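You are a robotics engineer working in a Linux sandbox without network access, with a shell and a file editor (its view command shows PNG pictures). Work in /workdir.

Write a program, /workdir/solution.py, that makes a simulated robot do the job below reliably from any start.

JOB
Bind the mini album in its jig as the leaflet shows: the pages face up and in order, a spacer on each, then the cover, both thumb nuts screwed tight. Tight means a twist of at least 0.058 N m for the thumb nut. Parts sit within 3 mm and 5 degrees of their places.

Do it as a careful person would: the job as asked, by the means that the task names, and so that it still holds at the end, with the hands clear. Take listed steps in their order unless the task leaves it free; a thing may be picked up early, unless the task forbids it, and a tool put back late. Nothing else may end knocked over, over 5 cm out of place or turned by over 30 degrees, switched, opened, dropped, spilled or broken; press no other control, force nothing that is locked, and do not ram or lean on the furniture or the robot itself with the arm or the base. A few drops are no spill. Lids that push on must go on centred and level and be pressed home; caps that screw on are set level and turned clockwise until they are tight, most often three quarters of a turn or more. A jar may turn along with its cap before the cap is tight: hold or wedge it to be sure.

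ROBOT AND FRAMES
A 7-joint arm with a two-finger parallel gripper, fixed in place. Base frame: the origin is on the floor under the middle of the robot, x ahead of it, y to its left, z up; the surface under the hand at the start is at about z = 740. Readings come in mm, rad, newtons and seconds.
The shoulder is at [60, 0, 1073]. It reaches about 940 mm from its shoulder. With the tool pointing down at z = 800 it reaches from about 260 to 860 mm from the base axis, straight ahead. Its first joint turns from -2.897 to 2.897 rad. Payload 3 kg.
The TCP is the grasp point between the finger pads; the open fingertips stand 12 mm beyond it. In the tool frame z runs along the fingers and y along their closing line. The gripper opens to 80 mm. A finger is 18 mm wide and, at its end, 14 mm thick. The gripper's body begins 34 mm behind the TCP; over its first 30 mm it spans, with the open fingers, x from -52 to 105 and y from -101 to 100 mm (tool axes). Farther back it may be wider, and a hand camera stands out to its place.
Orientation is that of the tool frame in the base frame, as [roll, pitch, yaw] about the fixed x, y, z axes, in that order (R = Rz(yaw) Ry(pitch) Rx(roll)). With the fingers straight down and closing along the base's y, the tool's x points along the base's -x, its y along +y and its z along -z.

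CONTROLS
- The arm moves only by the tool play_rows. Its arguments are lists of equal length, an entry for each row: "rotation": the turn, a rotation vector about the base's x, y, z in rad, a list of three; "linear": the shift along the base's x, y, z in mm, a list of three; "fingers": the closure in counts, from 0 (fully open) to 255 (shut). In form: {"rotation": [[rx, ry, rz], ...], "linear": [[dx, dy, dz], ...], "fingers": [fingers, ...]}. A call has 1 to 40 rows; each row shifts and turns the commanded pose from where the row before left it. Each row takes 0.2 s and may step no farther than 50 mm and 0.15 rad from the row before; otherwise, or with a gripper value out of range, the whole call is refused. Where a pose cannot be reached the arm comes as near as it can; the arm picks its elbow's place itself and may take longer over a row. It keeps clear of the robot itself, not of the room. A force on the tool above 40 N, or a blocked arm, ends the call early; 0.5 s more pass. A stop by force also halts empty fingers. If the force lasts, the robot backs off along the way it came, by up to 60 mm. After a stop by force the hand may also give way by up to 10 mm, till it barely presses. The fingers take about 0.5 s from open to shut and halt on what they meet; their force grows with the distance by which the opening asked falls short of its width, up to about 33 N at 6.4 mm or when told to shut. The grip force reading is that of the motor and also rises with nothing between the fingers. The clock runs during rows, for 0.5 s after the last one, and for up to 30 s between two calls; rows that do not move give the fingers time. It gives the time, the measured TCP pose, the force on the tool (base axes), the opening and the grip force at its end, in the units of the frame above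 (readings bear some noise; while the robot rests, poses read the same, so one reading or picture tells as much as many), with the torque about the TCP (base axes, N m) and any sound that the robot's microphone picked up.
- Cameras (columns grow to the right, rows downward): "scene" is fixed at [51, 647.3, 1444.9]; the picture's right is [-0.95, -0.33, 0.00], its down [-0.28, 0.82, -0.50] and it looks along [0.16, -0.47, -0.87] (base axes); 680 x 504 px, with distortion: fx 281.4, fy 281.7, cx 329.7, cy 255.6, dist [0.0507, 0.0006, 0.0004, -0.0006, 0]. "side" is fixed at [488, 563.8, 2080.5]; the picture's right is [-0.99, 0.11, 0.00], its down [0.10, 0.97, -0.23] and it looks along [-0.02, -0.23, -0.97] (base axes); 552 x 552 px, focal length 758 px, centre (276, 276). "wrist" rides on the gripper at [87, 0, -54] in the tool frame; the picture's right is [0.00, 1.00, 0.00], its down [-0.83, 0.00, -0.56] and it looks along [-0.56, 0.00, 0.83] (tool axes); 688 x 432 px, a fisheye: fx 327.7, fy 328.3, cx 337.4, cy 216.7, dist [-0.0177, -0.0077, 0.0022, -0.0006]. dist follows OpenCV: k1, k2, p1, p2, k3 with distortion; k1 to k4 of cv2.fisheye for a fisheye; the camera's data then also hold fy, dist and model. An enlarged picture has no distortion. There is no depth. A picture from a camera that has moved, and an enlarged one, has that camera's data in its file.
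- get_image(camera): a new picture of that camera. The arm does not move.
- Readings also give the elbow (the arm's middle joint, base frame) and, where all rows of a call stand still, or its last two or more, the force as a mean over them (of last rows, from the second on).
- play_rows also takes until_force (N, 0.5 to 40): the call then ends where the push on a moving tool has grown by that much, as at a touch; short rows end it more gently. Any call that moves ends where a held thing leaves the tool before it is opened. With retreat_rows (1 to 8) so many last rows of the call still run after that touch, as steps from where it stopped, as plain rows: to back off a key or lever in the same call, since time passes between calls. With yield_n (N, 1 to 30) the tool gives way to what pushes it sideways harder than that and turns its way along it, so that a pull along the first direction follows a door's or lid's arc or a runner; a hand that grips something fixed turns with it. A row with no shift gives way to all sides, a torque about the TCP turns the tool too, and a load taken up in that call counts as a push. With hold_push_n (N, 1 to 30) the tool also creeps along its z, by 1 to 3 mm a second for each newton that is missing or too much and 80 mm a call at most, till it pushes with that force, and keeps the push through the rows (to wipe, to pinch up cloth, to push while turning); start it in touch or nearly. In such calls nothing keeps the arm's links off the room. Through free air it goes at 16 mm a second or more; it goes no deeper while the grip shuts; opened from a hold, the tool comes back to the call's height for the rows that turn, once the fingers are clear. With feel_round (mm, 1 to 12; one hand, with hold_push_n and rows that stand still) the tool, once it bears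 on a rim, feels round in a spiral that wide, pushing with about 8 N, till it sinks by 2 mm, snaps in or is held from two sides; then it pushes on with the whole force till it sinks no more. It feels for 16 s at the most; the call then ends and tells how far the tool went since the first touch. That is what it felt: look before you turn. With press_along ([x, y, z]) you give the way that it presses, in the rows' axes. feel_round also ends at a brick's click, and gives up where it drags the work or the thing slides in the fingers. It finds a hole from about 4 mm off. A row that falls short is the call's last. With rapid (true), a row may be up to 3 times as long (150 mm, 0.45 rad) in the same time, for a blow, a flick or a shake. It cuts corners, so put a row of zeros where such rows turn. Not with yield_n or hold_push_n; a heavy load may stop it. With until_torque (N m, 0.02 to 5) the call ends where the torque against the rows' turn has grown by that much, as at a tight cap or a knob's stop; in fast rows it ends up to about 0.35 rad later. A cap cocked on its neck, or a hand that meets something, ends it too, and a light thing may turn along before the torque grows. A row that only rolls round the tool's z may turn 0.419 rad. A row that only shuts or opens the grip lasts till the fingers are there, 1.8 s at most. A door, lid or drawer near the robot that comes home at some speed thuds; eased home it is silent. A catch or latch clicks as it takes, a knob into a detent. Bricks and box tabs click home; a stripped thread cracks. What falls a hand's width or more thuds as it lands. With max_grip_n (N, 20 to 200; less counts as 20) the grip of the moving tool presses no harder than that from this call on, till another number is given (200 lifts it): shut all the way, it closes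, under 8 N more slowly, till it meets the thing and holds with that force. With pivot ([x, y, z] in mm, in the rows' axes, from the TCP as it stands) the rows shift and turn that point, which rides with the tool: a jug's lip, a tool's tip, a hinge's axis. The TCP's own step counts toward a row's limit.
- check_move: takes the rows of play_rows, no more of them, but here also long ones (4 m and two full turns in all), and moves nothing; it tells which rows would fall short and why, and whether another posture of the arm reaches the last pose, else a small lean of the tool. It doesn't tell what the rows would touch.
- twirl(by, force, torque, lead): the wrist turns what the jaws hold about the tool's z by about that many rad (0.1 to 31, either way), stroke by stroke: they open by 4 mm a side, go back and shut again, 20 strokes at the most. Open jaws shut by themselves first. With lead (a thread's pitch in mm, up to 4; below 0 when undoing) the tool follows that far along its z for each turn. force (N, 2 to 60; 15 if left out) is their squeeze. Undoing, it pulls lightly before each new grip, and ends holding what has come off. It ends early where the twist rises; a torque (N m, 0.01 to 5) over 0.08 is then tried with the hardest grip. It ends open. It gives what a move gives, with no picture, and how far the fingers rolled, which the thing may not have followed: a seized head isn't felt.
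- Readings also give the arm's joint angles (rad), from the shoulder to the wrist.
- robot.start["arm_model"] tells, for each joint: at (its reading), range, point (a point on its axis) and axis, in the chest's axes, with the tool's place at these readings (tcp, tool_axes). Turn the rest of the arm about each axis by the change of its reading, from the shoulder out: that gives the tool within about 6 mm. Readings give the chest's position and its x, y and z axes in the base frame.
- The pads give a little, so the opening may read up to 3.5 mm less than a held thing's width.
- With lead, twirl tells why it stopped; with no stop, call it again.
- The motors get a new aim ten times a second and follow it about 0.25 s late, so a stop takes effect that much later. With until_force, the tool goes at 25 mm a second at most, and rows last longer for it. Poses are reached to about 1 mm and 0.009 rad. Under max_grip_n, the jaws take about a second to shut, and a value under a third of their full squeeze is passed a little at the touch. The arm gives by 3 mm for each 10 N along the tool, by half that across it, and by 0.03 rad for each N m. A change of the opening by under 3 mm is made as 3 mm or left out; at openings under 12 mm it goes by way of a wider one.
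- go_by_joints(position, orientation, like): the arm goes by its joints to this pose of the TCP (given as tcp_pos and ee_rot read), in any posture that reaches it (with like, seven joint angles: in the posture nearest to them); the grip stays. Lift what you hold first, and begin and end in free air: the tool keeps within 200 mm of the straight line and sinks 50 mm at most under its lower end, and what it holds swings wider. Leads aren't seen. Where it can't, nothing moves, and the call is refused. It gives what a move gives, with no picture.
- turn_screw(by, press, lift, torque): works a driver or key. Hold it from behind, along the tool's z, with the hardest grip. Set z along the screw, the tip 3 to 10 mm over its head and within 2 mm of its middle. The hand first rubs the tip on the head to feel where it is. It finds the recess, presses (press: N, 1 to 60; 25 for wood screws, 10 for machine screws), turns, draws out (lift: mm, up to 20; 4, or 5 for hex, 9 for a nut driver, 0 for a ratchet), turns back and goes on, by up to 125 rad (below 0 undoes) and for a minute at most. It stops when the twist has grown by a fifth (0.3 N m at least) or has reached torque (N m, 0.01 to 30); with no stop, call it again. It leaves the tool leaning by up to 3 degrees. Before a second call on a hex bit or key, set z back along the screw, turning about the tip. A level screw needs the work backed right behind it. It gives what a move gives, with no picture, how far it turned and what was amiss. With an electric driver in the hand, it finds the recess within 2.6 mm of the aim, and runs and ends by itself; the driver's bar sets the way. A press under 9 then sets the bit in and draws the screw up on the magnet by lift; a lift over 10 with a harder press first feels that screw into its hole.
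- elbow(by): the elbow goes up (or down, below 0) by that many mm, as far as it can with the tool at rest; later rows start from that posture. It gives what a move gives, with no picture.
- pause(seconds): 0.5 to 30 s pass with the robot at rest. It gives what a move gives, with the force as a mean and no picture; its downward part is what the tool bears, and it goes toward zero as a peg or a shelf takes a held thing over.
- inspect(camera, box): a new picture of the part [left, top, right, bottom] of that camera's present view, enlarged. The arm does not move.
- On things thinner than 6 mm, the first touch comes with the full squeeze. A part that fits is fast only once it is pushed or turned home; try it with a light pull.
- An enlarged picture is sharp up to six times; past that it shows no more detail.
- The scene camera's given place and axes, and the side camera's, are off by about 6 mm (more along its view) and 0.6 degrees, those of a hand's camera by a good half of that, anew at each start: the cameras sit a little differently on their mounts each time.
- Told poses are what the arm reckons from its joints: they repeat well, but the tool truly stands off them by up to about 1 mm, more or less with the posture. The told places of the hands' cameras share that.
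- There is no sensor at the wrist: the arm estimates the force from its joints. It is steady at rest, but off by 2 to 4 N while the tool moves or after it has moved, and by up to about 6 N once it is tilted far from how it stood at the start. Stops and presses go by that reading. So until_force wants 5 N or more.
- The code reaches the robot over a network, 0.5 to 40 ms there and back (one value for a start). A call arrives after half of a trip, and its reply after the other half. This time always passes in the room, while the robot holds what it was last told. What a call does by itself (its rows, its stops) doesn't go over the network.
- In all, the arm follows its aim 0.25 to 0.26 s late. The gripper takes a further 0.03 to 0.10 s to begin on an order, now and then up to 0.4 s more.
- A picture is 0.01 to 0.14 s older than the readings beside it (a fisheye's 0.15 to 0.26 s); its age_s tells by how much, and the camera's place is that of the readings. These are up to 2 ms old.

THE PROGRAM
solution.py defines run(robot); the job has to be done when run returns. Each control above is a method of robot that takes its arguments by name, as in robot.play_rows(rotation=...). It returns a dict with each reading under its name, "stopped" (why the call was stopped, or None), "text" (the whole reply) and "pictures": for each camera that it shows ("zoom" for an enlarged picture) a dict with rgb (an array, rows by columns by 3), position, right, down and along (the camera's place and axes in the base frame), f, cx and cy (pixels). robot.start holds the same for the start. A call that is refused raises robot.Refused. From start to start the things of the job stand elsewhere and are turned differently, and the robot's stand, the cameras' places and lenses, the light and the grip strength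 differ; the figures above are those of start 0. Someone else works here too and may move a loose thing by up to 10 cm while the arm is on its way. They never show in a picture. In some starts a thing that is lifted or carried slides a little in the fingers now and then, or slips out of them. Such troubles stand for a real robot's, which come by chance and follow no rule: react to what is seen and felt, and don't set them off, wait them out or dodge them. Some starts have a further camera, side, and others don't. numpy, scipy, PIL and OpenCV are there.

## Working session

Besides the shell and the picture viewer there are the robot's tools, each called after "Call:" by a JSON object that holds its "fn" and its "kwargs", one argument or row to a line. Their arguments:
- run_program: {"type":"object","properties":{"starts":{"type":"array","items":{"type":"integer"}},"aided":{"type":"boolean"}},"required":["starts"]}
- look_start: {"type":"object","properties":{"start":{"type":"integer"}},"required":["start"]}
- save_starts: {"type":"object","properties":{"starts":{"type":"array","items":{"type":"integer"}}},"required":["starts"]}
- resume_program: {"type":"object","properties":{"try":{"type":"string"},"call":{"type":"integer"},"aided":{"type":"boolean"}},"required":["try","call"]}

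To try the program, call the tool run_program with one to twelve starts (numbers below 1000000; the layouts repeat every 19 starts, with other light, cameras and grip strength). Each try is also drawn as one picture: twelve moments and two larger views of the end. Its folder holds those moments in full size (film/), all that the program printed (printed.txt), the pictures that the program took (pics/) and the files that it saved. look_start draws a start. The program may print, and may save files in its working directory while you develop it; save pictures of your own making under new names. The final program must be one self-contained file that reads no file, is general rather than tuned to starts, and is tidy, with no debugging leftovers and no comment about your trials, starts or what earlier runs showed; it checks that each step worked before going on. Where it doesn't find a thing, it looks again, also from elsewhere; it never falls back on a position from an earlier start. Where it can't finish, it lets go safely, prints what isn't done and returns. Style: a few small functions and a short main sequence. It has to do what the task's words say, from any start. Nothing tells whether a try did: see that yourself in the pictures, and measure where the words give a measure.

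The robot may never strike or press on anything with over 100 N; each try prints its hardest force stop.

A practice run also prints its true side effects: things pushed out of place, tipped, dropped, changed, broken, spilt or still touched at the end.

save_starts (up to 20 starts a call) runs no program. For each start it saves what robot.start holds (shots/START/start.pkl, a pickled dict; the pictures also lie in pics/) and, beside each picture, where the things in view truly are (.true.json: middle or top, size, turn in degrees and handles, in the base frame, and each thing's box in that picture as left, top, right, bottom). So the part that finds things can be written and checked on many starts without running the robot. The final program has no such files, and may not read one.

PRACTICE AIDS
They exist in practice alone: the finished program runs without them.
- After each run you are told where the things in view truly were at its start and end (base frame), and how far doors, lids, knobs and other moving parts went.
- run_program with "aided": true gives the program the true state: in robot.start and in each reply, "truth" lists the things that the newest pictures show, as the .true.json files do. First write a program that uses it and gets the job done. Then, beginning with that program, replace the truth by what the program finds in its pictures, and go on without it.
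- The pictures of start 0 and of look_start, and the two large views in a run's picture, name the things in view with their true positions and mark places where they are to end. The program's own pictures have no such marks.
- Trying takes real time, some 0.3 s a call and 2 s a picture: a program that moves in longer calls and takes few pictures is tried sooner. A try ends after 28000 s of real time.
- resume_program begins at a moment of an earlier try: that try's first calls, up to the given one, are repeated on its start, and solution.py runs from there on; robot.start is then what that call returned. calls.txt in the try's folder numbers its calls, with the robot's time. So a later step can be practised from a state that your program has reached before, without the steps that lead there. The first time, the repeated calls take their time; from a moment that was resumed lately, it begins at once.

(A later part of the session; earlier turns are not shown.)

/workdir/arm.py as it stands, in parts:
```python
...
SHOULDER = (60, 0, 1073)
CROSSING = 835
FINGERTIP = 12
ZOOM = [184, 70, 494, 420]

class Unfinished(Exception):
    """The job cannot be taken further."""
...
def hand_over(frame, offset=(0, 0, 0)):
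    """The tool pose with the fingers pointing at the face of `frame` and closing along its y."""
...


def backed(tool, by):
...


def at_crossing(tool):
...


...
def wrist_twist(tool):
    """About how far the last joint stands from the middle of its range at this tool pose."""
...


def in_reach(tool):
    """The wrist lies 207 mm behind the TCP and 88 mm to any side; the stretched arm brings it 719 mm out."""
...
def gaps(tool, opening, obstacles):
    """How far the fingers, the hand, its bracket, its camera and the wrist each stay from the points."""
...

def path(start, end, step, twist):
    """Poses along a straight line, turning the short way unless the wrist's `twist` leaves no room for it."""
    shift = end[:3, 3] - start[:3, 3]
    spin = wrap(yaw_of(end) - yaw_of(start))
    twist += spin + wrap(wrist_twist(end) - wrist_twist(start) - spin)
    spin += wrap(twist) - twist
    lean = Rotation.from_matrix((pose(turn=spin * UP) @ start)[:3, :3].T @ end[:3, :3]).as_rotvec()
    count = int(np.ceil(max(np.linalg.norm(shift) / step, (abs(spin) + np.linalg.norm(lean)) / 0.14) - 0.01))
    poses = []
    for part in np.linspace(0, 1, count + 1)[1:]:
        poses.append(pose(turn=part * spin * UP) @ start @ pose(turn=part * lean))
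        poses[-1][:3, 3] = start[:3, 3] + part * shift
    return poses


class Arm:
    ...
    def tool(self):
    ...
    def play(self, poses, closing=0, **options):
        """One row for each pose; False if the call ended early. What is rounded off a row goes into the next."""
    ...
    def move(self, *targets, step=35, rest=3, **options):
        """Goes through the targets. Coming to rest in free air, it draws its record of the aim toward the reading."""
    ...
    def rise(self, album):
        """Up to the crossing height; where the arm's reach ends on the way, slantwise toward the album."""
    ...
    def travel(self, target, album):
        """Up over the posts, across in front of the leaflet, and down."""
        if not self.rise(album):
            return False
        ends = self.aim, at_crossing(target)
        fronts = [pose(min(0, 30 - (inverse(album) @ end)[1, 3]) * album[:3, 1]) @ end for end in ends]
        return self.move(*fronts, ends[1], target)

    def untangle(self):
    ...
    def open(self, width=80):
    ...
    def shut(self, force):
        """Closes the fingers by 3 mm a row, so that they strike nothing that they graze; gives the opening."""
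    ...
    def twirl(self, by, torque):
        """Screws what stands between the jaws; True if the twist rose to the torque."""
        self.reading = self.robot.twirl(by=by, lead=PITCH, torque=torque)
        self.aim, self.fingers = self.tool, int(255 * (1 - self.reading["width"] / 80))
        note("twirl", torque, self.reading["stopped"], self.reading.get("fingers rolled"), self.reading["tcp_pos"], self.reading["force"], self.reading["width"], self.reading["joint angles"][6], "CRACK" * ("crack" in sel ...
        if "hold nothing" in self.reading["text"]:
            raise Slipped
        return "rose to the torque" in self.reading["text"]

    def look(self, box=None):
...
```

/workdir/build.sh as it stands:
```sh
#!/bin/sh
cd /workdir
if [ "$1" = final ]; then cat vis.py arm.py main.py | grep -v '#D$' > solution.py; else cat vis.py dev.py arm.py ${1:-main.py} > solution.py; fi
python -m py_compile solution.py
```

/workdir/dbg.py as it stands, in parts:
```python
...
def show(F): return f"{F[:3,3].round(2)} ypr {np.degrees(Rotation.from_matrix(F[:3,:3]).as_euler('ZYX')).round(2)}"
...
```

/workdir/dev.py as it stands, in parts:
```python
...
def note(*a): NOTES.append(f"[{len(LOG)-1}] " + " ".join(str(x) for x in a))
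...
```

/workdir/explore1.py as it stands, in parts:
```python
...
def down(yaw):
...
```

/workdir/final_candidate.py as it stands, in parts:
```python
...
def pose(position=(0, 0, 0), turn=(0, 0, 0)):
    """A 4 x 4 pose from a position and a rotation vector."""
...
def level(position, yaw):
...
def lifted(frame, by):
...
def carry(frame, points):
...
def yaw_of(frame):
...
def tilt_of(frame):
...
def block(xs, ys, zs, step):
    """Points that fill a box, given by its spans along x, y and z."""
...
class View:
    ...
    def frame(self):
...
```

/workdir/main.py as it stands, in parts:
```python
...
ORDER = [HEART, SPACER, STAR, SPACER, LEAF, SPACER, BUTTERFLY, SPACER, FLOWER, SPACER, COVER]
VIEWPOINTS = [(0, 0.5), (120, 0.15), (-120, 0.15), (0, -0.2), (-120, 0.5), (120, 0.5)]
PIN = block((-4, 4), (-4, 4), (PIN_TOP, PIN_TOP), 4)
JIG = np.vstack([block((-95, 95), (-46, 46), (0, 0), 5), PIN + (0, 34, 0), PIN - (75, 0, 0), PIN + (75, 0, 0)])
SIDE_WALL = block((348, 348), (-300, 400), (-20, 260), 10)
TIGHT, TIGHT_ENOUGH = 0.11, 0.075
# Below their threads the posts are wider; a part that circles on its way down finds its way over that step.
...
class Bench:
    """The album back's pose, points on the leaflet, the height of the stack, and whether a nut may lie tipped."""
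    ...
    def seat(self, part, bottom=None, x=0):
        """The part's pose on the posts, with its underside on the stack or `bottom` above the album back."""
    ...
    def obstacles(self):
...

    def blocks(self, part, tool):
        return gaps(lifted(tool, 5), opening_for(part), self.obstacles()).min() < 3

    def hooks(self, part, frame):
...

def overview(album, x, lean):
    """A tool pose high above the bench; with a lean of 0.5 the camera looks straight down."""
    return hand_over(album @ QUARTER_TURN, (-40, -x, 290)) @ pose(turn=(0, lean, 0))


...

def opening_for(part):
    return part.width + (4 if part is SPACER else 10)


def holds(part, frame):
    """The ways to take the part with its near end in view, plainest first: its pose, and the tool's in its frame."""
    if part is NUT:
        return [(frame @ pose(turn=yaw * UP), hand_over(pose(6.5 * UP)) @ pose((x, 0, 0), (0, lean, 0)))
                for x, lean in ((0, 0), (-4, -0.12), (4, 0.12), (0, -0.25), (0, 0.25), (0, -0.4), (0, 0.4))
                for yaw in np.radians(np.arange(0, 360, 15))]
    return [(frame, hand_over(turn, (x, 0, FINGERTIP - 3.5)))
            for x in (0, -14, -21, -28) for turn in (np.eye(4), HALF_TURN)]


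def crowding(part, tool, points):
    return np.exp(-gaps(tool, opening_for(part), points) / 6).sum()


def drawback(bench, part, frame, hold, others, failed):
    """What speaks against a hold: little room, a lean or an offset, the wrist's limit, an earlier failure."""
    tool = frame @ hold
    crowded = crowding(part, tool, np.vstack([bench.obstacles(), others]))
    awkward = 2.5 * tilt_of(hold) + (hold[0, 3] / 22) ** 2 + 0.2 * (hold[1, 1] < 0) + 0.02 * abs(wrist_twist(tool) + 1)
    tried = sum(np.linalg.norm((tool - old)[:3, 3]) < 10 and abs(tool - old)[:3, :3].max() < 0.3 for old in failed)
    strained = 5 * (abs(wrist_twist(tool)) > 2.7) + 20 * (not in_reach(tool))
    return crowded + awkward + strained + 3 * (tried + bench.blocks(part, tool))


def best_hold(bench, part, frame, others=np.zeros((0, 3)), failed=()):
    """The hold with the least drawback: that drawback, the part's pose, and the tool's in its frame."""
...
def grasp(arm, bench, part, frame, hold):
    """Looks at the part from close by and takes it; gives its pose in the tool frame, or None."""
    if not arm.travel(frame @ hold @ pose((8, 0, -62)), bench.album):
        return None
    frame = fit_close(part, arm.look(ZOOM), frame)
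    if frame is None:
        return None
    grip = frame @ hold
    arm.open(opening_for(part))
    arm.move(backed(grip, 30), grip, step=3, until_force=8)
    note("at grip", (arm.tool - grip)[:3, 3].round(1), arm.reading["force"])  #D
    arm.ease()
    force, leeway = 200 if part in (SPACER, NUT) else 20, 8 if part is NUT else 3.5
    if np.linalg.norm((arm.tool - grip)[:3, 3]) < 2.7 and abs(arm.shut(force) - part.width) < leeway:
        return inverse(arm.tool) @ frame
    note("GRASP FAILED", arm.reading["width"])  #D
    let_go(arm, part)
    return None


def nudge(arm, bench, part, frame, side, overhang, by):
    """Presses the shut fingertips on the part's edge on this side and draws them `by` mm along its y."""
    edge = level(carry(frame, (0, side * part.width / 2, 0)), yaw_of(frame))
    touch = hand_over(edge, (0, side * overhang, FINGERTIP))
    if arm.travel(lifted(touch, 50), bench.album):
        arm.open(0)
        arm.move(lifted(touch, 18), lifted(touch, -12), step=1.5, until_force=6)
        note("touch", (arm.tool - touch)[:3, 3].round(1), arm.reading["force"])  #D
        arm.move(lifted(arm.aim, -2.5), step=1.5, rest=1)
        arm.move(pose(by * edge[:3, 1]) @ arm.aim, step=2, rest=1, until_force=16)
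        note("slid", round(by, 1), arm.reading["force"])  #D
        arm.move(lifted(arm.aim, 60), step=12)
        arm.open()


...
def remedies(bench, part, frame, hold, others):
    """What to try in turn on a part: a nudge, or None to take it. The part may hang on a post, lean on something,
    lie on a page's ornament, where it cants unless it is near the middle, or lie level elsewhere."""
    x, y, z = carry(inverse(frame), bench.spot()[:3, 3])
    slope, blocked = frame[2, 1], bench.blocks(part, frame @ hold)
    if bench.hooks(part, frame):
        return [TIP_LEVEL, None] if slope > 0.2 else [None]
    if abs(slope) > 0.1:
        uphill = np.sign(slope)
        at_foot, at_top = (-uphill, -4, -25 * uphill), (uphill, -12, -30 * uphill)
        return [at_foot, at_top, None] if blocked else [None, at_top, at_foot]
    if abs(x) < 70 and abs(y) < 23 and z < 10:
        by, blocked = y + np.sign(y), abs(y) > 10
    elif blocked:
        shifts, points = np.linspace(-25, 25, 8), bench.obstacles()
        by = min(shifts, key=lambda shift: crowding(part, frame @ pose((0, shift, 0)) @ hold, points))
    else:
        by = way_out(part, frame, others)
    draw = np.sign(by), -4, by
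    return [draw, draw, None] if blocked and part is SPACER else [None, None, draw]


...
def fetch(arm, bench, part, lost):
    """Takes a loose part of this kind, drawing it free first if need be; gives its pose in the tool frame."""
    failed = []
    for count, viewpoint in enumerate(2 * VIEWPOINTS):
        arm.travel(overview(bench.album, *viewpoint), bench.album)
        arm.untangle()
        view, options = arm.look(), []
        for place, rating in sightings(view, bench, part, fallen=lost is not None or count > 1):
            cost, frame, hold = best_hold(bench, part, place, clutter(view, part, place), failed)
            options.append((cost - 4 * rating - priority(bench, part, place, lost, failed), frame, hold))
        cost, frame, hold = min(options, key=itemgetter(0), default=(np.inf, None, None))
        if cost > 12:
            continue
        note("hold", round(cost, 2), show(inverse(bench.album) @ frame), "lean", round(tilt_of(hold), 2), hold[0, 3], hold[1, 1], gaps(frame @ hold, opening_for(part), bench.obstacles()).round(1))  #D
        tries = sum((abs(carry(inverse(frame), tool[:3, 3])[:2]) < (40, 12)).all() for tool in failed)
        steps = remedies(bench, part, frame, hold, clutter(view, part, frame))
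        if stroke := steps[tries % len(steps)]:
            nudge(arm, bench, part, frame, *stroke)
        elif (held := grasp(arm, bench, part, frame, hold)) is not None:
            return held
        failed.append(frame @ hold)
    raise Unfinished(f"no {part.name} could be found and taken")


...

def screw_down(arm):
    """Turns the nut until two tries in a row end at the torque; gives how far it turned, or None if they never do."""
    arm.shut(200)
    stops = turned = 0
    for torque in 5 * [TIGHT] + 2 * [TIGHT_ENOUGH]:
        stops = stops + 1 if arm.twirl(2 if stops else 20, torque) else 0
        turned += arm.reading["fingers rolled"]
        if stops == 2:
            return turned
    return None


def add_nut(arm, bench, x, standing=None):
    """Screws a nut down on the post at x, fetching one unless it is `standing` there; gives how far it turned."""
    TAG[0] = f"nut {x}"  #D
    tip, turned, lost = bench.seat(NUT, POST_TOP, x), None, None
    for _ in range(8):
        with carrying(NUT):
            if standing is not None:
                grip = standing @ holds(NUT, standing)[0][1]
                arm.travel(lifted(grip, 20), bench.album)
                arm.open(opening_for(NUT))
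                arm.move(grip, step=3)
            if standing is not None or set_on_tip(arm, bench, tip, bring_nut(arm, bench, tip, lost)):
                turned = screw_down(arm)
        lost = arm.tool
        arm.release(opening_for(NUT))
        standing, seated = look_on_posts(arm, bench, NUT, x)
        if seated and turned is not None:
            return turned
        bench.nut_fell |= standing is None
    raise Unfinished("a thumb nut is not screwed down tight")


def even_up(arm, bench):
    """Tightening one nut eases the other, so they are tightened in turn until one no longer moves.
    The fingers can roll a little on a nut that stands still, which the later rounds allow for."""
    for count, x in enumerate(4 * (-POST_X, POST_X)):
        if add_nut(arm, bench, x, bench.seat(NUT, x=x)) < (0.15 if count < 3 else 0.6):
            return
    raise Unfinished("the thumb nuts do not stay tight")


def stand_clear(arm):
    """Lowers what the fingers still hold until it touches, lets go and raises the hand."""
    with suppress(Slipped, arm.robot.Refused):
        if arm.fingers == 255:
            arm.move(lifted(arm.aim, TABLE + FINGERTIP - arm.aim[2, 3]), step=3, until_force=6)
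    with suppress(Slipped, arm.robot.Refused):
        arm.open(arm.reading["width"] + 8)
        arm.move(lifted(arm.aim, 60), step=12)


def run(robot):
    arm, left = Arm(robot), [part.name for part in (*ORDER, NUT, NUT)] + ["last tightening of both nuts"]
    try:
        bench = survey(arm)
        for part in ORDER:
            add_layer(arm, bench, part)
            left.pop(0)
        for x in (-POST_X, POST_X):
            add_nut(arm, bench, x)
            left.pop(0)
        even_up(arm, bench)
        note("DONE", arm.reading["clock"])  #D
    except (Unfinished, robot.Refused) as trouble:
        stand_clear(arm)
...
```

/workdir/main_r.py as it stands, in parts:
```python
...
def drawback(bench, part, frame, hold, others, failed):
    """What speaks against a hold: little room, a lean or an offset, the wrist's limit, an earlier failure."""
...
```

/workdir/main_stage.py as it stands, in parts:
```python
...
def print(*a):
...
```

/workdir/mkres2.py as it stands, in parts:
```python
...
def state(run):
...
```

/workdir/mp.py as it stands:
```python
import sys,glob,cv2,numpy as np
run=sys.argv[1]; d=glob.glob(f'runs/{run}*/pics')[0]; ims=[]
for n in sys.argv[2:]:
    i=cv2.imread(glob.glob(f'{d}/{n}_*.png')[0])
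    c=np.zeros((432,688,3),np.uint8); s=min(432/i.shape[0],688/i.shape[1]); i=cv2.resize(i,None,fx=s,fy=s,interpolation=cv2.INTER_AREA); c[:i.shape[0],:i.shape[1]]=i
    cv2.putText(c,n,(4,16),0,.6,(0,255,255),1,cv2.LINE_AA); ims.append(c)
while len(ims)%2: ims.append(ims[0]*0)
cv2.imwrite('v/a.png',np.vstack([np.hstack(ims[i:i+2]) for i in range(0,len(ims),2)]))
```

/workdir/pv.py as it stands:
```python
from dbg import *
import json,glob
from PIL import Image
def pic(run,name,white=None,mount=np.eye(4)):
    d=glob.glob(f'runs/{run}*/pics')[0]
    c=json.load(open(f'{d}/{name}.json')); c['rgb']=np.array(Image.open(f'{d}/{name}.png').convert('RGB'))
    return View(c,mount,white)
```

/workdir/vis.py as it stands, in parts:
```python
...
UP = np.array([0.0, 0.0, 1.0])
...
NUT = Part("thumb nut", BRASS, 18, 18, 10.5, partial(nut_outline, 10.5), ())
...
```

```bash
cd /workdir && python - <<'E'
import re
a=open('arm.py').read(); m=open('main.py').read()
def rep(s,o,n):
    assert s.count(o)==1,(o,s.count(o)); return s.replace(o,n)
a=rep(a,'''        """Up over the posts, across in front of the leaflet, and down."""
        if not self.rise(album):
            return False
        ends = self.aim, at_crossing(target)
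        fronts = [pose(min(0, 30 - (inverse(album) @ end)[1, 3]) * album[:3, 1]) @ end for end in ends]
        return self.move(*fronts, ends[1], target)
''','''        """Up over the posts, across where the hand has room to turn, and down."""
        if not self.rise(album):
            return False
        return self.move(*way_to_room(self.aim, album), *way_to_room(at_crossing(target), album)[::-1], target)
''')
a=rep(a,'''def path(start, end, step, twist):''','''def way_to_room(tool, album):
    """The corners of the way from this pose to the room in front of the leaflet and away from the side wall."""
    x, y, _ = carry(inverse(album), tool[:3, 3])
    front = pose(min(0, 30 - y) * album[:3, 1]) @ tool
    return [tool, front, pose(min(0, WALL_X - 120 - x) * album[:3, 0]) @ front]


def path(start, end, step, twist):''')
a=rep(a,'CROSSING = 835\n','CROSSING = 835\nWALL_X = 348\n')
a=rep(a,'''        if "hold nothing" in self.reading["text"]:''','''        if "nothing" in (self.reading["stopped"] or ""):''')
m=rep(m,'''VIEWPOINTS = [(0, 0.5), (120, 0.15), (-120, 0.15), (0, -0.2), (-120, 0.5), (120, 0.5)]
''','''VIEWPOINTS = [(0, 0.5), (120, 0.15), (-120, 0.15), (0, -0.2), (-120, 0.5), (120, 0.5)]
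# From high up the camera also sees the dark floor, and may overexpose the pale parts.
LOW_VIEWPOINTS = [(-200, 0.3, 110), (0, 0.3, 110), (200, 0.3, 110)]
''')
m=rep(m,'block((348, 348),','block((WALL_X, WALL_X),')
m=rep(m,'''def overview(album, x, lean):
    """A tool pose high above the bench; with a lean of 0.5 the camera looks straight down."""
    return hand_over(album @ QUARTER_TURN, (-40, -x, 290))''','''def overview(album, x, lean, height=290):
    """A tool pose above the bench; with a lean of 0.5 the camera looks straight down."""
    return hand_over(album @ QUARTER_TURN, (-40, -x, height))''')
m=rep(m,'enumerate(2 * VIEWPOINTS)','enumerate(VIEWPOINTS + LOW_VIEWPOINTS + VIEWPOINTS)')
m=rep(m,'''    def blocks(self, part, tool):
        return gaps(lifted(tool, 5), opening_for(part), self.obstacles()).min() < 3
''','''    def blocks(self, tool, opening):
        return gaps(lifted(tool, 5), opening, self.obstacles()).min() < 3

    def allows(self, tool):
        return in_reach(tool) and gaps(tool, 80, carry(self.album, SIDE_WALL)).min() > 0
''')
m=rep(m,'''def opening_for(part):
    return part.width + (4 if part is SPACER else 10)
''','''def opening_for(part, hold=np.eye(4)):
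    return part.width + (4 if part is SPACER else 10) + 2 * abs(hold[1, 3])
''')
m=rep(m,'''    """The ways to take the part with its near end in view, plainest first: its pose, and the tool's in its frame."""
    if part is NUT:
        return [(frame @ pose(turn=yaw * UP), hand_over(pose(6.5 * UP)) @ pose((x, 0, 0), (0, lean, 0)))
                for x, lean in ((0, 0), (-4, -0.12), (4, 0.12), (0, -0.25), (0, 0.25), (0, -0.4), (0, 0.4))
                for yaw in np.radians(np.arange(0, 360, 15))]
''','''    """The ways to take the part with its near end in view, plainest first: its pose, and the tool's in its frame.
    The hand can stay to one side of a nut in a corner; the closing finger then sweeps it to the middle."""
    if part is NUT:
        return [(frame @ pose(turn=yaw * UP), hand_over(pose(6.5 * UP)) @ pose((x, y, 0), (0, lean, 0)))
                for x, lean in ((0, 0), (-4, -0.12), (4, 0.12), (0, -0.25), (0, 0.25), (0, -0.4), (0, 0.4))
                for y in (0, -26, 26) for yaw in np.radians(np.arange(0, 360, 15))]
''')
m=rep(m,'''def crowding(part, tool, points):
    return np.exp(-gaps(tool, opening_for(part), points) / 6).sum()
''','''def crowding(tool, opening, points):
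    return np.exp(-gaps(tool, opening, points) / 6).sum()
''')
m=rep(m,'''    tool = frame @ hold
    crowded = crowding(part, tool, np.vstack([bench.obstacles(), others]))
    awkward = 2.5 * tilt_of(hold) + (hold[0, 3] / 22) ** 2 + 0.2 * (hold[1, 1] < 0) + 0.02 * abs(wrist_twist(tool) + 1)
    tried = sum(np.linalg.norm((tool - old)[:3, 3]) < 10 and abs(tool - old)[:3, :3].max() < 0.3 for old in failed)
    strained = 5 * (abs(wrist_twist(tool)) > 2.7) + 20 * (not in_reach(tool))
    return crowded + awkward + strained + 3 * (tried + bench.blocks(part, tool))
''','''    tool, opening = frame @ hold, opening_for(part, hold)
    crowded = crowding(tool, opening, np.vstack([bench.obstacles(), others]))
    awkward = 2.5 * tilt_of(hold) + (hold[0, 3] / 22) ** 2 + abs(hold[1, 3]) / 13 + 0.2 * (hold[1, 1] < 0)
    tried = sum(np.linalg.norm((tool - old)[:3, 3]) < 10 and abs(tool - old)[:3, :3].max() < 0.3 for old in failed)
    strained = 0.02 * abs(wrist_twist(tool) + 1) + 5 * (abs(wrist_twist(tool)) > 2.7) + 20 * (not bench.allows(tool))
    return crowded + awkward + strained + 3 * (tried + bench.blocks(tool, opening))
''')
m=rep(m,'''    arm.open(opening_for(part))
    arm.move(backed(grip, 30), grip''','''    arm.open(opening_for(part, hold))
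    arm.move(backed(grip, 30), grip''')
m=rep(m,'''        return inverse(arm.tool) @ frame
    note("GRASP''','''        return inverse(arm.tool) @ frame @ pose((0, hold[1, 3], 0))
    note("GRASP''')
m=rep(m,'''    slope, blocked = frame[2, 1], bench.blocks(part, frame @ hold)
''','''    slope, blocked = frame[2, 1], bench.blocks(frame @ hold, opening_for(part, hold))
''')
m=rep(m,'crowding(part, frame @ pose((0, shift, 0)) @ hold, points)','crowding(frame @ pose((0, shift, 0)) @ hold, opening_for(part), points)')
m=rep(m,'hold[0, 3], hold[1, 1], gaps(frame @ hold, opening_for(part), bench','hold[:2, 3].round(), hold[1, 1], gaps(frame @ hold, opening_for(part, hold), bench')
m=rep(m,'''def screw_down(arm):
    """Turns the nut until two tries in a row end at the torque; gives how far it turned, or None if they never do."""
    arm.shut(200)
    stops = turned = 0
    for torque in 5 * [TIGHT] + 2 * [TIGHT_ENOUGH]:
        stops = stops + 1 if arm.twirl(2 if stops else 20, torque) else 0
        turned += arm.reading["fingers rolled"]
        if stops == 2:
            return turned
    return None
''','''def screw_down(arm, seat):
    """Turns the nut until two tries in a row end at the torque; gives how far it turned, or None if they never do.
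    The hand creeps a little with each stroke, so it is brought back over the nut after every few."""
    grip, stops, turned = arm.aim, 0, 0
    depth = max(0, (grip - seat @ holds(NUT, seat)[0][1])[2, 3])
    arm.shut(200)
    for torque in 9 * [TIGHT] + 2 * [TIGHT_ENOUGH]:
        stops = stops + 1 if arm.twirl(2 if stops else 8, torque) else 0
        turned += arm.reading["fingers rolled"]
        if stops == 2:
            return turned
        arm.play(3 * [grip @ level(min(depth, PITCH * turned / (2 * np.pi)) * UP, yaw_of(inverse(grip) @ arm.tool))])
    return None
''')
m=rep(m,'turned = screw_down(arm)','turned = screw_down(arm, bench.seat(NUT, x=x))')
m=rep(m,'''def stand_clear(arm):''','''def settle_album(arm, bench):
    """Turning the nuts can draw the album's front edge onto the jig's rim; it is then pushed back."""
    for _ in range(4):
        arm.travel(hand_over(bench.album @ QUARTER_TURN, (0, 0, 111)), bench.album)
        cover, share = fit(COVER, arm.look(ZOOM), lifted(bench.album, bench.height), LOOSE, WIDE)
        note("COVER", round(share, 2), show(inverse(lifted(bench.album, bench.height)) @ cover))  #D
        if share < 0.45 or tilt_of(cover) < 0.035:
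            return
        nudge(arm, bench, COVER, cover, -1, -20, 5)
    raise Unfinished("the album does not lie flat in its jig")


def stand_clear(arm):''')
m=rep(m,'''        even_up(arm, bench)
''','''        even_up(arm, bench)
        left.pop(0)
        settle_album(arm, bench)
''')
m=rep(m,'''["last tightening of both nuts"]''','''["last tightening", "last check"]''')
open('arm.py','w').write(a); open('main.py','w').write(m)
E
cat > t265.py <<'E'
from mkres2 import *
import time
st=state('074_start265'); b=Bench(st['album'],st['leaflet'].astype(float),33)
print(len(b.obstacles()))
for p in ((266,165),(280,175),(300,150),(250,120),(150,0)):
    f=b.album@pose((*p,-8.5))
    t=time.time(); c,fr,h=best_hold(b,NUT,f)
    print(p,round(c,2),show(inverse(b.album)@fr),h[:2,3],round(tilt_of(h),2),gaps(fr@h,opening_for(NUT,h),b.obstacles()).round(1),round(time.time()-t,1),'s')
E
python t265.py
```

```text
13172
(266, 165) 8.89 [266.  165.   -8.5] ypr [90.  0.  0.] [ 0. 26.] 0.4 [-3.6  5.9  2.5 24.9 44. ] 2.1 s
(280, 175) 21.22 [280.  175.   -8.5] ypr [15.  0.  0.] [0. 0.] 0.0 [29.2  7.8 12.4  2.5 11.6] 2.1 s
(300, 150) 7.13 [300.  150.   -8.5] ypr [ 0.  0. -0.] [  0. -26.] 0.4 [26.3  2.2 16.4  6.8 25.2] 2.0 s
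(250, 120) 1.11 [250.  120.   -8.5] ypr [-15.   0.   0.] [4. 0.] 0.12 [20.5 11.6 31.5  3.4 27.1] 1.7 s
(150, 0) 0.06 [150.    0.   -8.5] ypr [180.   0.   0.] [0. 0.] 0.0 [46. 35. 28. 55. 73.] 1.8 s
```

```bash
cd /workdir && cat > t265.py <<'E'
from mkres2 import *
st=state('074_start265'); b=Bench(st['album'],st['leaflet'].astype(float),33)
L=carry(inverse(b.album),b.leaflet).reshape(5,-1,50,3)
print(L[0,0,[0,-1]].round(),L[0,-1,[0,-1]].round(),L[-1,0,[0,-1]].round())
f=b.album@pose((266,165,-8.5))
R=sorted(((drawback(b,NUT,*w,np.zeros((0,3)),()),*w) for w in holds(NUT,f)),key=itemgetter(0))
for c,fr,h in R[:6]+[r for r in R if r[0]>20 and not in_reach(r[1]@r[2])][:12]:
    t=fr@h; x,y,z=carry(inverse(backed(t,207)),SHOULDER)
    print(round(c,2),round(np.degrees(yaw_of(inverse(b.album)@fr))),h[:2,3],round(np.arcsin(h[0,2]),2),gaps(t,opening_for(NUT,h),b.obstacles()).round(1),round(np.hypot(np.hypot(x,y)-88,z)),round(wrist_twist(t),2))
E
python t265.py; python mp.py 075_start265 $(ls runs/075_start265/pics/*.png | head -4 | sed 's/.*\///; s/_.*//' | tr '\n' ' ')
```

```text
[[-189.  119.  -16.]
 [ 234.  152.  -16.]] [[-202.  275.  254.]
 [ 221.  309.  254.]] [[-197.  215.  -72.]
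 [ 226.  248.  -72.]]
8.89 90 [ 0. 26.] 0.4 [-3.6  5.9  2.5 24.9 44. ] 695 -0.34
10.59 90 [ 0. 26.] 0.25 [-3.6  1.  -4.9 20.7 32.2] 714 -0.34
17.66 75 [ 0. 26.] 0.4 [ -5.  -12.8   0.9  16.8  30.2] 697 -0.6
19.44 -105 [  0. -26.] -0.4 [ -5.  -12.8  16.2  -5.7  30.2] 697 2.54
22.27 0 [  0. -26.] 0.0 [23.7 13.3 30.  13.1 29.4] 741 -1.87
22.85 -90 [  0. -26.] -0.4 [ -3.6   5.9  25.4 -13.5  44. ] 695 2.8
22.27 0 [  0. -26.] 0.0 [23.7 13.3 30.  13.1 29.4] 741 -1.87
23.02 0 [  4. -26.] 0.12 [21.3  5.1 29.3  9.8 25.6] 733 -1.86
25.0 0 [0. 0.] 0.0 [23.3 13.3 30.  -3.3 13. ] 764 -1.88
25.25 0 [-4.  0.] -0.12 [17.5 13.4  2.   1.3  9. ] 773 -1.89
25.71 15 [0. 0.] 0.0 [17.2 -4.8 23.3  6.4 18.1] 764 -1.62
26.33 15 [  0. -26.] 0.0 [17.2 -0.8 18.1 23.5 17.4] 745 -1.6
26.49 0 [ -4. -26.] -0.12 [19.1 13.4  2.  17.2  9. ] 751 -1.87
26.89 -15 [  0. -26.] 0.0 [23.8 15.  28.5 -3.3 21.8] 739 -2.14
26.9 -15 [ -4. -26.] -0.12 [19.7 13.5  7.1  1.4  7.1] 743 -2.14
27.04 135 [ 0. 26.] 0.0 [20.5 11.  -2.1  5.9 20.7] 739 0.46
27.32 15 [-4.  0.] -0.12 [13.9 -3.1  0.5  6.4  0.4] 777 -1.62
27.62 0 [4. 0.] 0.12 [21.3  1.8 29.3 -7.2 10. ] 756 -1.88
```

```bash
cd /workdir && python - <<'E'
m=open('main.py').read()
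def rep(s,o,n):
    assert s.count(o)==1,(o,s.count(o)); return s.replace(o,n)
def back(s,n,o): return rep(s,o,n)
m=back(m,'''    def blocks(self, part, tool):
        return gaps(lifted(tool, 5), opening_for(part), self.obstacles()).min() < 3
''','''    def blocks(self, tool, opening):
        return gaps(lifted(tool, 5), opening, self.obstacles()).min() < 3
''')
m=back(m,'''def opening_for(part):
    return part.width + (4 if part is SPACER else 10)
''','''def opening_for(part, hold=np.eye(4)):
    return part.width + (4 if part is SPACER else 10) + 2 * abs(hold[1, 3])
''')
m=back(m,'''    """The ways to take the part with its near end in view, plainest first: its pose, and the tool's in its frame."""
    if part is NUT:
        return [(frame @ turn, hand_over(pose(6.5 * UP)) @ pose((x, 0, 0), (0, lean, 0)))
                for x, lean in ((0, 0), (-4, -0.12), (4, 0.12), (0, -0.25), (0, 0.25), (0, -0.4), (0, 0.4))
                for turn in ALL_ROUND]
''','''    """The ways to take the part with its near end in view, plainest first: its pose, and the tool's in its frame.
    The hand can stay to one side of a nut in a corner; the closing finger then sweeps it to the middle."""
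    if part is NUT:
        return [(frame @ pose(turn=yaw * UP), hand_over(pose(6.5 * UP)) @ pose((x, y, 0), (0, lean, 0)))
                for x, lean in ((0, 0), (-4, -0.12), (4, 0.12), (0, -0.25), (0, 0.25), (0, -0.4), (0, 0.4))
                for y in (0, -26, 26) for yaw in np.radians(np.arange(0, 360, 15))]
''')
m=back(m,'''def crowding(part, tool, points):
    return np.exp(-gaps(tool, opening_for(part), points) / 6).sum()
''','''def crowding(tool, opening, points):
    return np.exp(-gaps(tool, opening, points) / 6).sum()
''')
m=back(m,'''    tool = frame @ hold
    crowded = crowding(part, tool, np.vstack([bench.obstacles(), others]))
    awkward = 2.5 * tilt_of(hold) + (hold[0, 3] / 22) ** 2 + 0.2 * (hold[1, 1] < 0) + 0.02 * abs(wrist_twist(tool) + 1)
    tried = sum(np.linalg.norm((tool - old)[:3, 3]) < 10 and abs(tool - old)[:3, :3].max() < 0.3 for old in failed)
    strained = 5 * (abs(wrist_twist(tool)) > 2.7) + 20 * (not bench.allows(tool))
    return crowded + awkward + strained + 3 * (tried + bench.blocks(part, tool))
''','''    tool, opening = frame @ hold, opening_for(part, hold)
    crowded = crowding(tool, opening, np.vstack([bench.obstacles(), others]))
    awkward = 2.5 * tilt_of(hold) + (hold[0, 3] / 22) ** 2 + abs(hold[1, 3]) / 13 + 0.2 * (hold[1, 1] < 0)
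    tried = sum(np.linalg.norm((tool - old)[:3, 3]) < 10 and abs(tool - old)[:3, :3].max() < 0.3 for old in failed)
    strained = 0.02 * abs(wrist_twist(tool) + 1) + 5 * (abs(wrist_twist(tool)) > 2.7) + 20 * (not bench.allows(tool))
    return crowded + awkward + strained + 3 * (tried + bench.blocks(tool, opening))
''')
m=back(m,'''    arm.open(opening_for(part))
    arm.move(backed(grip, 30), grip''','''    arm.open(opening_for(part, hold))
    arm.move(backed(grip, 30), grip''')
m=back(m,'''        return inverse(arm.tool) @ frame
    note("GRASP''','''        return inverse(arm.tool) @ frame @ pose((0, hold[1, 3], 0))
    note("GRASP''')
m=back(m,'''    slope, blocked = frame[2, 1], bench.blocks(part, frame @ hold)
''','''    slope, blocked = frame[2, 1], bench.blocks(frame @ hold, opening_for(part, hold))
''')
m=back(m,'crowding(part, frame @ pose((0, shift, 0)) @ hold, points)','crowding(frame @ pose((0, shift, 0)) @ hold, opening_for(part), points)')
m=back(m,'hold[0, 3], hold[1, 1], gaps(frame @ hold, opening_for(part), bench','hold[:2, 3].round(), hold[1, 1], gaps(frame @ hold, opening_for(part, hold), bench')
m=rep(m,'TIGHT, TIGHT_ENOUGH = 0.11','ALL_ROUND = [pose(turn=yaw * UP) for yaw in np.radians(np.arange(0, 360, 15))]\nTIGHT, TIGHT_ENOUGH = 0.11')
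m=rep(m,'''def nudge(arm, bench, part, frame, side, overhang, by):
    """Presses the shut fingertips on the part's edge on this side and draws them `by` mm along its y."""
    edge = level(carry(frame, (0, side * part.width / 2, 0)), yaw_of(frame))
    touch = hand_over(edge, (0, side * overhang, FINGERTIP))
    if''','''def drag(arm, bench, touch, shift):
    """Presses the shut fingertips on what they meet near this tool pose and draws it along."""
    if''')
m=rep(m,'''        arm.move(pose(by * edge[:3, 1]) @ arm.aim, step=2, rest=1, until_force=16)
        note("slid", round(by, 1), arm.reading["force"])  #D
        arm.move(lifted(arm.aim, 60), step=12)
        arm.open()
''','''        arm.move(pose(shift) @ arm.aim, step=2, rest=1, until_force=16)
        note("slid", shift.round(1), arm.reading["force"])  #D
        arm.move(lifted(arm.aim, 60), step=12)
        arm.open()


def nudge(arm, bench, part, frame, side, overhang, by):
    """Drags the part `by` mm along its y, pressing on its edge on this side."""
    edge = level(carry(frame, (0, side * part.width / 2, 0)), yaw_of(frame))
    drag(arm, bench, hand_over(edge, (0, side * overhang, FINGERTIP)), by * edge[:3, 1])


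def draw_nearer(arm, bench, nut):
    """Drags a nut that cannot be taken where it stands toward the robot, with the hand leaning to reach it."""
    x, y, _ = nut[:3, 3] - SHOULDER
    top = level(nut[:3, 3], np.arctan2(y, x))
    touches = [hand_over(top @ pose(turn=(0, -0.35, 0)) @ turn, FINGERTIP * UP) for turn in ALL_ROUND]
    touch = min(filter(bench.allows, touches), key=partial(crowding, NUT, points=bench.obstacles()), default=None)
    if touch is not None and not bench.blocks(NUT, touch):
        note("DRAW", show(inverse(bench.album) @ touch), gaps(touch, 28, bench.obstacles()).round(1))  #D
        drag(arm, bench, touch, -70 * top[:3, 0])
''')
m=rep(m,'''        if cost > 12:
            continue
''','''        if cost > 12:
            if part is NUT and options and count > 2:
                draw_nearer(arm, bench, frame)
            continue
''')
open('main.py','w').write(m)
E
cat > t265.py <<'E'
from mkres2 import *
st=state('074_start265'); b=Bench(st['album'],st['leaflet'].astype(float),33)
nut=b.album@pose((266,165,-8.5))
x, y, _ = nut[:3, 3] - SHOULDER
top = level(nut[:3, 3], np.arctan2(y, x))
for turn in ALL_ROUND:
    t=hand_over(top @ pose(turn=(0, -0.35, 0)) @ turn, FINGERTIP * UP)
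    if b.allows(t): print(show(inverse(b.album)@t),round(crowding(NUT,t,b.obstacles()),2),gaps(t,28,b.obstacles()).round(1),gaps(lifted(t,50),80,b.obstacles()).round(1),round(wrist_twist(t),2),in_reach(at_crossing(t)))
E
python t265.py
```

```text
[264.13 161.33   2.77] ypr [  46.87  -19.34 -174.55] 26.18 [  3.7 -19.3  23.6   3.6  27.8] [-5.4 -4.4 40.   3.5 27.8] 2.08 True
[264.13 161.33   2.77] ypr [138.68  -5.15 160.58] 15.1 [  6.1   7.9  28.9 -16.   27.8] [19.   7.9 28.8 -1.  27.8] -2.6 True
[264.13 161.33   2.77] ypr [152.81  -0.05 159.94] 6.3 [ 13.9  15.1  27.7 -10.8  29.5] [23.5 20.4 27.7  2.6 30.1] -2.36 True
[264.13 161.33   2.77] ypr [166.94   5.04 160.55] 2.01 [20.1 12.6 30.7 -3.7 32.5] [26.9 21.2 30.7 13.1 40.2] -2.11 True
[264.13 161.33   2.77] ypr [-178.72    9.83  162.42] 2.51 [15.8 -4.6 24.9  8.1 37. ] [17.9  0.8 32.6 24.3 46.8] -1.86 True
[264.13 161.33   2.77] ypr [-163.99   14.    165.48] 27.72 [  9.6 -19.9  20.7  17.4  35. ] [ 6.7 -8.8 29.  35.5 35. ] -1.6 True
[264.13 161.33   2.77] ypr [-148.78   17.26  169.6 ] 28.47 [  5.8 -20.   22.6  18.2  26.9] [-0.9 -7.9 26.9 37.3 26.9] -1.34 True
[264.13 161.33   2.77] ypr [-133.13   19.34  174.55] 25.68 [  3.7 -19.3  23.6  18.2  27.8] [-5.4 -4.4 30.6 34.7 27.8] -1.06 True
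```

```bash
cd /workdir && cat > t265.py <<'E'
from mkres2 import *
st=state('074_start265'); b=Bench(st['album'],st['leaflet'].astype(float),33)
nut=b.album@pose((266,165,-8.5))
x, y, _ = nut[:3, 3] - SHOULDER
top = level(nut[:3, 3], np.arctan2(y, x))
for lean in (0.35,0.45,0.55):
  for turn in ALL_ROUND:
    t=hand_over(top @ pose((12,0,6),(0, -lean, 0)) @ turn, FINGERTIP * UP)
    if b.allows(t) and crowding(NUT,t,b.obstacles())<8: print(lean,show(inverse(b.album)@t),round(crowding(NUT,t,b.obstacles()),2),gaps(t,28,b.obstacles()).round(1),gaps(lifted(t,50),80,b.obstacles()).round(1),round(wrist_twist(t),2),in_reach(at_crossing(t)))
E
python t265.py
```

```text
0.35 [269.62 172.     8.77] ypr [166.94   5.04 160.55] 3.24 [23.5 16.  25.9 -6.8 28. ] [30.3 24.6 25.8  8.2 35.6] -2.11 True
0.35 [269.62 172.     8.77] ypr [-178.72    9.83  162.42] 1.77 [19.9 -1.1 27.9  4.  31.9] [21.7  4.9 27.9 19.1 42.1] -1.86 True
0.45 [269.11 171.02   8.31] ypr [152.81  -0.05 154.21] 6.26 [ 13.9  16.   25.8 -10.8  30.8] [22.3 17.5 25.8  3.8 30.8] -2.36 True
0.45 [269.11 171.02   8.31] ypr [166.37   6.41 154.96] 2.4 [23.5 15.  27.9 -5.  34.2] [30.8 23.9 27.8  9.6 40.3] -2.12 True
0.45 [269.11 171.02   8.31] ypr [-179.73   12.52  157.26] 2.52 [18.2 -3.8 27.9  3.3 37.5] [20.3  2.2 29.5 20.1 44.8] -1.88 True
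0.55 [268.63 170.09   7.73] ypr [152.81  -0.05 148.48] 5.43 [13.9 15.8 27.7 -9.9 34.7] [21.5 22.1 27.7  6.1 34.6] -2.36 True
0.55 [268.63 170.09   7.73] ypr [165.68   7.73 149.34] 1.9 [23.3 14.1 30.5 -3.4 37.6] [30.5 23.6 30.5 10.6 45.2] -2.13 True
0.55 [268.63 170.09   7.73] ypr [179.01  15.11 152.  ] 3.28 [16.3 -5.7 26.7  2.8 41.8] [19.4  0.4 31.1 19.9 47. ] -1.9 True
```

```bash
cd /workdir && python - <<'E'
m=open('main.py').read()
def rep(s,o,n):
    assert s.count(o)==1,(o,s.count(o)); return s.replace(o,n)
m=rep(m,'''    touches = [hand_over(top @ pose(turn=(0, -0.35, 0)) @ turn, FINGERTIP * UP) for turn in ALL_ROUND]
    touch = min(filter(bench.allows, touches), key=partial(crowding, NUT, points=bench.obstacles()), default=None)
    if touch is not None and not bench.blocks(NUT, touch):
''','''    touches = [hand_over(top @ pose((12, 0, 6), (0, -0.35, 0)) @ turn, FINGERTIP * UP) for turn in ALL_ROUND]
    options = [(crowding(NUT, touch, bench.obstacles()), touch) for touch in touches if bench.allows(touch)]
    crowded, touch = min(options, key=itemgetter(0), default=(np.inf, None))
    if crowded < 3:
''')
open('main.py','w').write(m)
E
python mkres2.py 074_start265 33 'add_nut(arm, bench, 45); even_up(arm, bench); settle_album(arm, bench)' && ./build.sh main_r.py
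```

```text
[559.36 328.69 758.48] ypr [-45.1   -0.04  -0.03]
```

Call:
{"fn": "resume_program", "kwargs": {
  "try": "075_start265",
  "call": 370
}}

```text
start 265: the program ran to its end; ended at 1292 s after 108 calls; force stops 0; side effects: none; picture: runs/077_start265/film.png
truly, at the start (base frame, mm): heart page middle [382.0, 455.0, 755.0], turned -56.0 degrees; spacer strip middle [421.0, 144.0, 754.0], turned -41.0 degrees; star page middle [590.0, 36.0, 755.0], turned -53.0 degrees; spacer strip middle [444.0, 170.0, 754.0], turned -41.0 degrees; leaf page middle [306.0, 407.0, 755.0], turned -59.0 degrees; spacer strip middle [466.0, 195.0, 754.0], turned -41.0 degrees; butterfly page middle [729.0, 151.0, 755.0], turned -47.0 degrees; spacer strip middle [489.0, 221.0, 754.0], turned -41.0 degrees; flower page middle [458.0, 502.0, 755.0], turned -60.0 degrees; spacer strip middle [511.0, 246.0, 754.0], turned -41.0 degrees; album cover middle [660.0, 93.0, 753.0], turned -49.0 degrees; thumb nut middle [619.0, 402.0, 746.0], turned 36.0 degrees; thumb nut middle [782.0, 210.0, 746.0], turned -19.0 degrees; page rest middle [382.0, 455.0, 746.0], turned -58.0 degrees; album back middle [559.0, 329.0, 778.0], turned -45.0 degrees; spacer rest middle [466.0, 195.0, 746.0], turned -41.0 degrees
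truly, at the end (base frame, mm): heart page middle [560.0, 329.0, 762.0], turned -45.0 degrees; star page middle [560.0, 329.0, 768.0], turned -45.0 degrees; leaf page middle [560.0, 329.0, 774.0], turned -45.0 degrees; butterfly page middle [560.0, 329.0, 780.0], turned -45.0 degrees; flower page middle [560.0, 329.0, 785.0], turned -45.0 degrees; album cover middle [560.0, 328.0, 790.0], turned -45.0 degrees; thumb nut middle [543.0, 375.0, 797.0], turned -154.0 degrees; thumb nut middle [607.0, 312.0, 797.0], turned -6.0 degrees; album back middle [560.0, 329.0, 778.0], turned -45.0 degrees; spacer rest middle [466.0, 195.0, 746.0], turned -41.0 degrees; leaflet middle [731.0, 494.0, 873.0], turned -41.0 degrees; page rest middle [382.0, 455.0, 746.0], turned -58.0 degrees; page rest middle [660.0, 93.0, 746.0], turned -50.0 degrees
```

```bash
cd /workdir && cat runs/077_start265/printed.txt; cut -c1-190 runs/077_start265/notes.txt;  python mkres2.py 074_start269 33 'settle_album(arm, bench)' && ./build.sh main_r.py; tail -1 runs/074_start269/calls.txt
```

```text
[1]   seen 0.81 1.0 True [266.08 164.13  -8.06] ypr [45.1   0.01  0.05]
[2]   seen 0.65 1.0 True [266.29 165.    -7.97] ypr [45.1   0.01  0.05]
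[3]   seen 0.69 1.0 True [265.7  164.56  -8.05] ypr [45.1   0.01  0.05]
[3] DRAW [269.32 171.56   9.23] ypr [-178.72    9.83  162.42] [19.7 -1.3 28.1  4.3 32.5]
[3] STOP stopped in row 37: the force on the tool changed by as much as was asked; the commanded po [871.2, 259.6, 768.3] [-0.8, 0.6, 3.1] 0.0 862.8
[3] touch [0.2 0.6 0.5] [-0.8, 0.6, 3.1]
[3] slid [-66.7 -21.3  -0. ] [0.7, 1.8, 2.2]
[4]   seen 0.69 1.0 True [263.21 157.96  -8.05] ypr [45.1   0.01  0.05]
[4] DRAW [266.84 164.96   9.23] ypr [-178.77    9.83  162.42] [18.7 -1.7 27.7  7.2 37.7]
[4] STOP stopped in row 39: the force on the tool changed by as much as was asked; the commanded po [865.1, 255.6, 767.9] [-1.4, 0.1, 4.3] 0.0 897.4
[4] touch [ 0.5 -0.5  0.1] [-1.4, 0.1, 4.3]
[4] slid [-66.7 -21.2  -0. ] [2.4, 1.4, 1.7]
[5]   seen 0.85 1.0 True [251.51 136.33  -8.09] ypr [45.1   0.01  0.05]
[5] hold 3.23 [251.51 136.33  -8.09] ypr [-119.9     0.01   -0.05] lean 0.4 0.0 1.0 [-2.  -3.3 30.8 20.2 41.7]
[6] close thumb nut 0.69 [833.08 247.7  750.39] ypr [-165.   -0.   -0.]
[6] at grip [-0.4 -0.3 -0.8] [-0.7, 0.7, 2.7]
[8]    lie 0 [ 0.66  0.49 -0.18  0.01] 0.48 0.48
[8]    lie 2 [ 0.65  0.48 -1.7   0.13] 0.57 -0.48
[8]    lie 1 [ 1.02  0.38 -3.42  0.21] 2.56 -0.21
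[8]    lie 1 [ 1.01  0.84 -3.65  0.76] 2.78 -0.13
[8]    lie 1 [ 0.44  1.26 -3.79  1.83] 2.64 -0.07
[8]    lie 1 [ 0.03  0.76 -3.54  2.39] 2.78 0.01
[8]    lie 1 [ 0.    0.54 -3.75  3.03] 2.57 0.11
[8]    lie 1 [ 0.19 -0.31 -3.68  4.23] 2.63 0.17
[8]    lie 1 [ 0.76 -0.11 -3.86  4.86] 2.63 0.14
[8]    lie 1 [ 1.25  0.01 -3.7   5.77] 2.77 -0.07
[8] LIE 0 [ 0.66  0.49 -0.18] ypr [ 0.  0. -0.]
[9] close thumb nut 0.94 [554.76 322.64 801.61] ypr [-45.1   -0.04  -0.03]
[9] at grip [-0.4  0.1  0.1] [-0.2, -0.7, 2.7]
[10] nut in hand [ 0.76  0.07 -0.18] 0.63
[10] on tip [0.1 0.3 0. ] [-0.8, -0.2, 2.2] [0. 0.]
[10] twirl 0.11 None 7.994 [605.6, 311.4, 811.9] [0.5, 0.8, 0.2] 28.0 -0.054 
[10] twirl 0.11 None 7.994 [606.0, 310.6, 811.6] [1.0, -1.6, 0.4] 28.0 1.463 
[10] twirl 0.11 None 7.994 [606.3, 311.5, 810.3] [0.7, -1.2, 0.7] 28.0 0.248 
[10] twirl 0.11 None 7.994 [606.4, 311.8, 809.6] [-0.4, -0.9, 1.7] 28.0 1.751 
[10] twirl 0.11 the twist at the wrist rose to the torque asked for 5.794 [605.9, 311.2, 807.2] [0.8, -0.3, 0.1] 28.0 1.031 
[10] twirl 0.11 the twist at the wrist rose to the torque asked for 0.035 [605.6, 311.4, 807.8] [-1.8, 0.2, 0.9] 28.0 1.127 
[11] PLACED thumb nut [ 0.17 -0.   -0.83] ypr [ 0. -0.  0.] [1.0, 1.0] 1159.2
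[11] twirl 0.11 the twist at the wrist rose to the torque asked for 0.942 [542.4, 374.8, 808.3] [0.4, -0.9, 1.0] 28.0 -0.387 
[11] twirl 0.11 the twist at the wrist rose to the torque asked for 0.035 [542.0, 374.8, 808.2] [-0.1, -0.7, 1.0] 28.1 -0.185 
[12] PLACED thumb nut [ 0.09 -0.   -0.77] ypr [-0. -0.  0.] [1.0, 1.0] 1209.2
[12] twirl 0.11 the twist at the wrist rose to the torque asked for 0.471 [606.1, 311.3, 808.4] [0.0, -0.8, 1.0] 28.1 0.777 
[12] twirl 0.11 the twist at the wrist rose to the torque asked for 0.035 [605.9, 311.6, 808.3] [-1.3, -0.9, -0.1] 28.1 0.866 
[13] PLACED thumb nut [-0.09 -0.   -0.72] ypr [-0. -0.  0.] [1.0, 1.0] 1250.0
[13] twirl 0.11 the twist at the wrist rose to the torque asked for 0.035 [542.3, 375.8, 808.7] [1.1, -0.7, 3.4] 28.1 1.436 
[13] twirl 0.11 the twist at the wrist rose to the torque asked for 0.017 [541.7, 376.3, 808.5] [-0.2, -1.2, 1.9] 28.1 1.47 
[14] PLACED thumb nut [ 0.13 -0.   -0.56] ypr [-0. -0.  0.] [1.0, 1.0] 1290.1
[15] COVER 0.76 [ 0.71  0.35 -0.53] ypr [ 0.36 -0.36 -0.93]
[214.12 527.27 759.22] ypr [-0.88  0.03  0.01]
391 1139.0 s inspect
```

Call:
{"fn": "resume_program", "kwargs": {
  "try": "074_start269",
  "call": 390
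}}

```text
start 269: the program ran to its end; ended at 1163 s after 11 calls; force stops 0; side effects: none; picture: runs/078_start269/film.png
truly, at the start (base frame, mm): heart page middle [-13.0, 483.0, 755.0], turned 13.0 degrees; spacer strip middle [180.0, 317.0, 754.0], turned -17.0 degrees; star page middle [410.0, 399.0, 755.0], turned -12.0 degrees; spacer strip middle [190.0, 350.0, 754.0], turned -17.0 degrees; leaf page middle [3.0, 395.0, 755.0], turned 10.0 degrees; spacer strip middle [200.0, 382.0, 754.0], turned -17.0 degrees; butterfly page middle [439.0, 577.0, 755.0], turned -6.0 degrees; spacer strip middle [209.0, 415.0, 754.0], turned -17.0 degrees; flower page middle [-30.0, 572.0, 755.0], turned 9.0 degrees; spacer strip middle [219.0, 448.0, 754.0], turned -17.0 degrees; album cover middle [425.0, 488.0, 753.0], turned -8.0 degrees; thumb nut middle [105.0, 447.0, 746.0], turned 7.0 degrees; thumb nut middle [230.0, 587.0, 746.0], turned -69.0 degrees; page rest middle [-13.0, 483.0, 746.0], turned 11.0 degrees; album back middle [213.0, 528.0, 778.0], turned 0.0 degrees; spacer rest middle [200.0, 382.0, 746.0], turned -17.0 degrees
truly, at the end (base frame, mm): heart page middle [213.0, 528.0, 762.0], turned 0.0 degrees; spacer strip middle [214.0, 549.0, 786.0], turned 0.0 degrees; star page middle [214.0, 528.0, 768.0], turned 0.0 degrees; spacer strip middle [213.0, 549.0, 781.0], turned 0.0 degrees; leaf page middle [213.0, 529.0, 774.0], turned 0.0 degrees; butterfly page middle [214.0, 529.0, 780.0], turned 0.0 degrees; flower page middle [214.0, 528.0, 785.0], turned 0.0 degrees; album cover middle [214.0, 528.0, 790.0], turned 0.0 degrees; thumb nut middle [258.0, 549.0, 797.0], turned 180.0 degrees; thumb nut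 middle [168.0, 549.0, 797.0], turned -82.0 degrees; album back middle [213.0, 528.0, 778.0], turned 0.0 degrees; spacer rest middle [200.0, 382.0, 746.0], turned -17.0 degrees; page rest middle [398.0, 497.0, 746.0], turned -10.0 degrees; leaflet middle [178.0, 758.0, 873.0], turned 4.0 degrees; page rest middle [-13.0, 483.0, 746.0], turned 11.0 degrees
```

```bash
cd /workdir && cut -c1-190 runs/078_start269/notes.txt;  python mkres2.py 074_start267 24 'add_layer(arm, bench, FLOWER); add_layer(arm, bench, SPACER); add_layer(arm, bench, COVER); add_nut(arm, bench, -45); add_nut(arm, bench, 45); even_up(arm, bench); settle_album(arm, bench)' && ./build.sh main_r.py; tail -30 runs/074_start267/calls.txt | tr '\n' ';'
```

```text
[0] COVER 0.76 [ 0.52 -1.47  0.38] ypr [-0.62 -0.1  -3.46]
[0] STOP stopped in row 36: the force on the tool changed by as much as was asked; the commanded po [214.8, 516.9, 806.1] [0.1, -0.6, 1.8] 0.0 1153.3
[0] touch [ 0.4  0.  -0.2] [0.1, -0.6, 1.8]
[0] slid [0.1 5.  0. ] [-0.1, -2.2, 0.8]
[1] COVER 0.76 [ 0.73  0.15 -1.16] ypr [-0.05 -0.06 -0.93]
[595.16 292.8  759.15] ypr [-45.43  -0.03  -0.05]
218 410.9 s play_rows;219 414.4 s play_rows;220 415.8 s play_rows;221 415.8 s inspect;222 418.4 s play_rows;223 418.4 s get_image;224 421.8 s play_rows;225 421.8 s get_image;226 425.8 s play_rows;227 425.8 s get_image;228 429.3 s play_rows;229 429.3 s get_image;230 433.1 s play_rows;231 433.1 s get_image;232 437.0 s play_rows;233 437.0 s get_image;234 440.6 s play_rows;235 440.6 s get_image;236 443.8 s play_rows;237 443.8 s get_image;238 447.7 s play_rows;239 447.7 s get_image;240 451.1 s play_rows;241 451.1 s get_image;242 454.7 s play_rows;243 454.7 s get_image;244 458.5 s play_rows;245 458.6 s get_image;246 460.8 s play_rows;247 462.9 s play_rows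;
```

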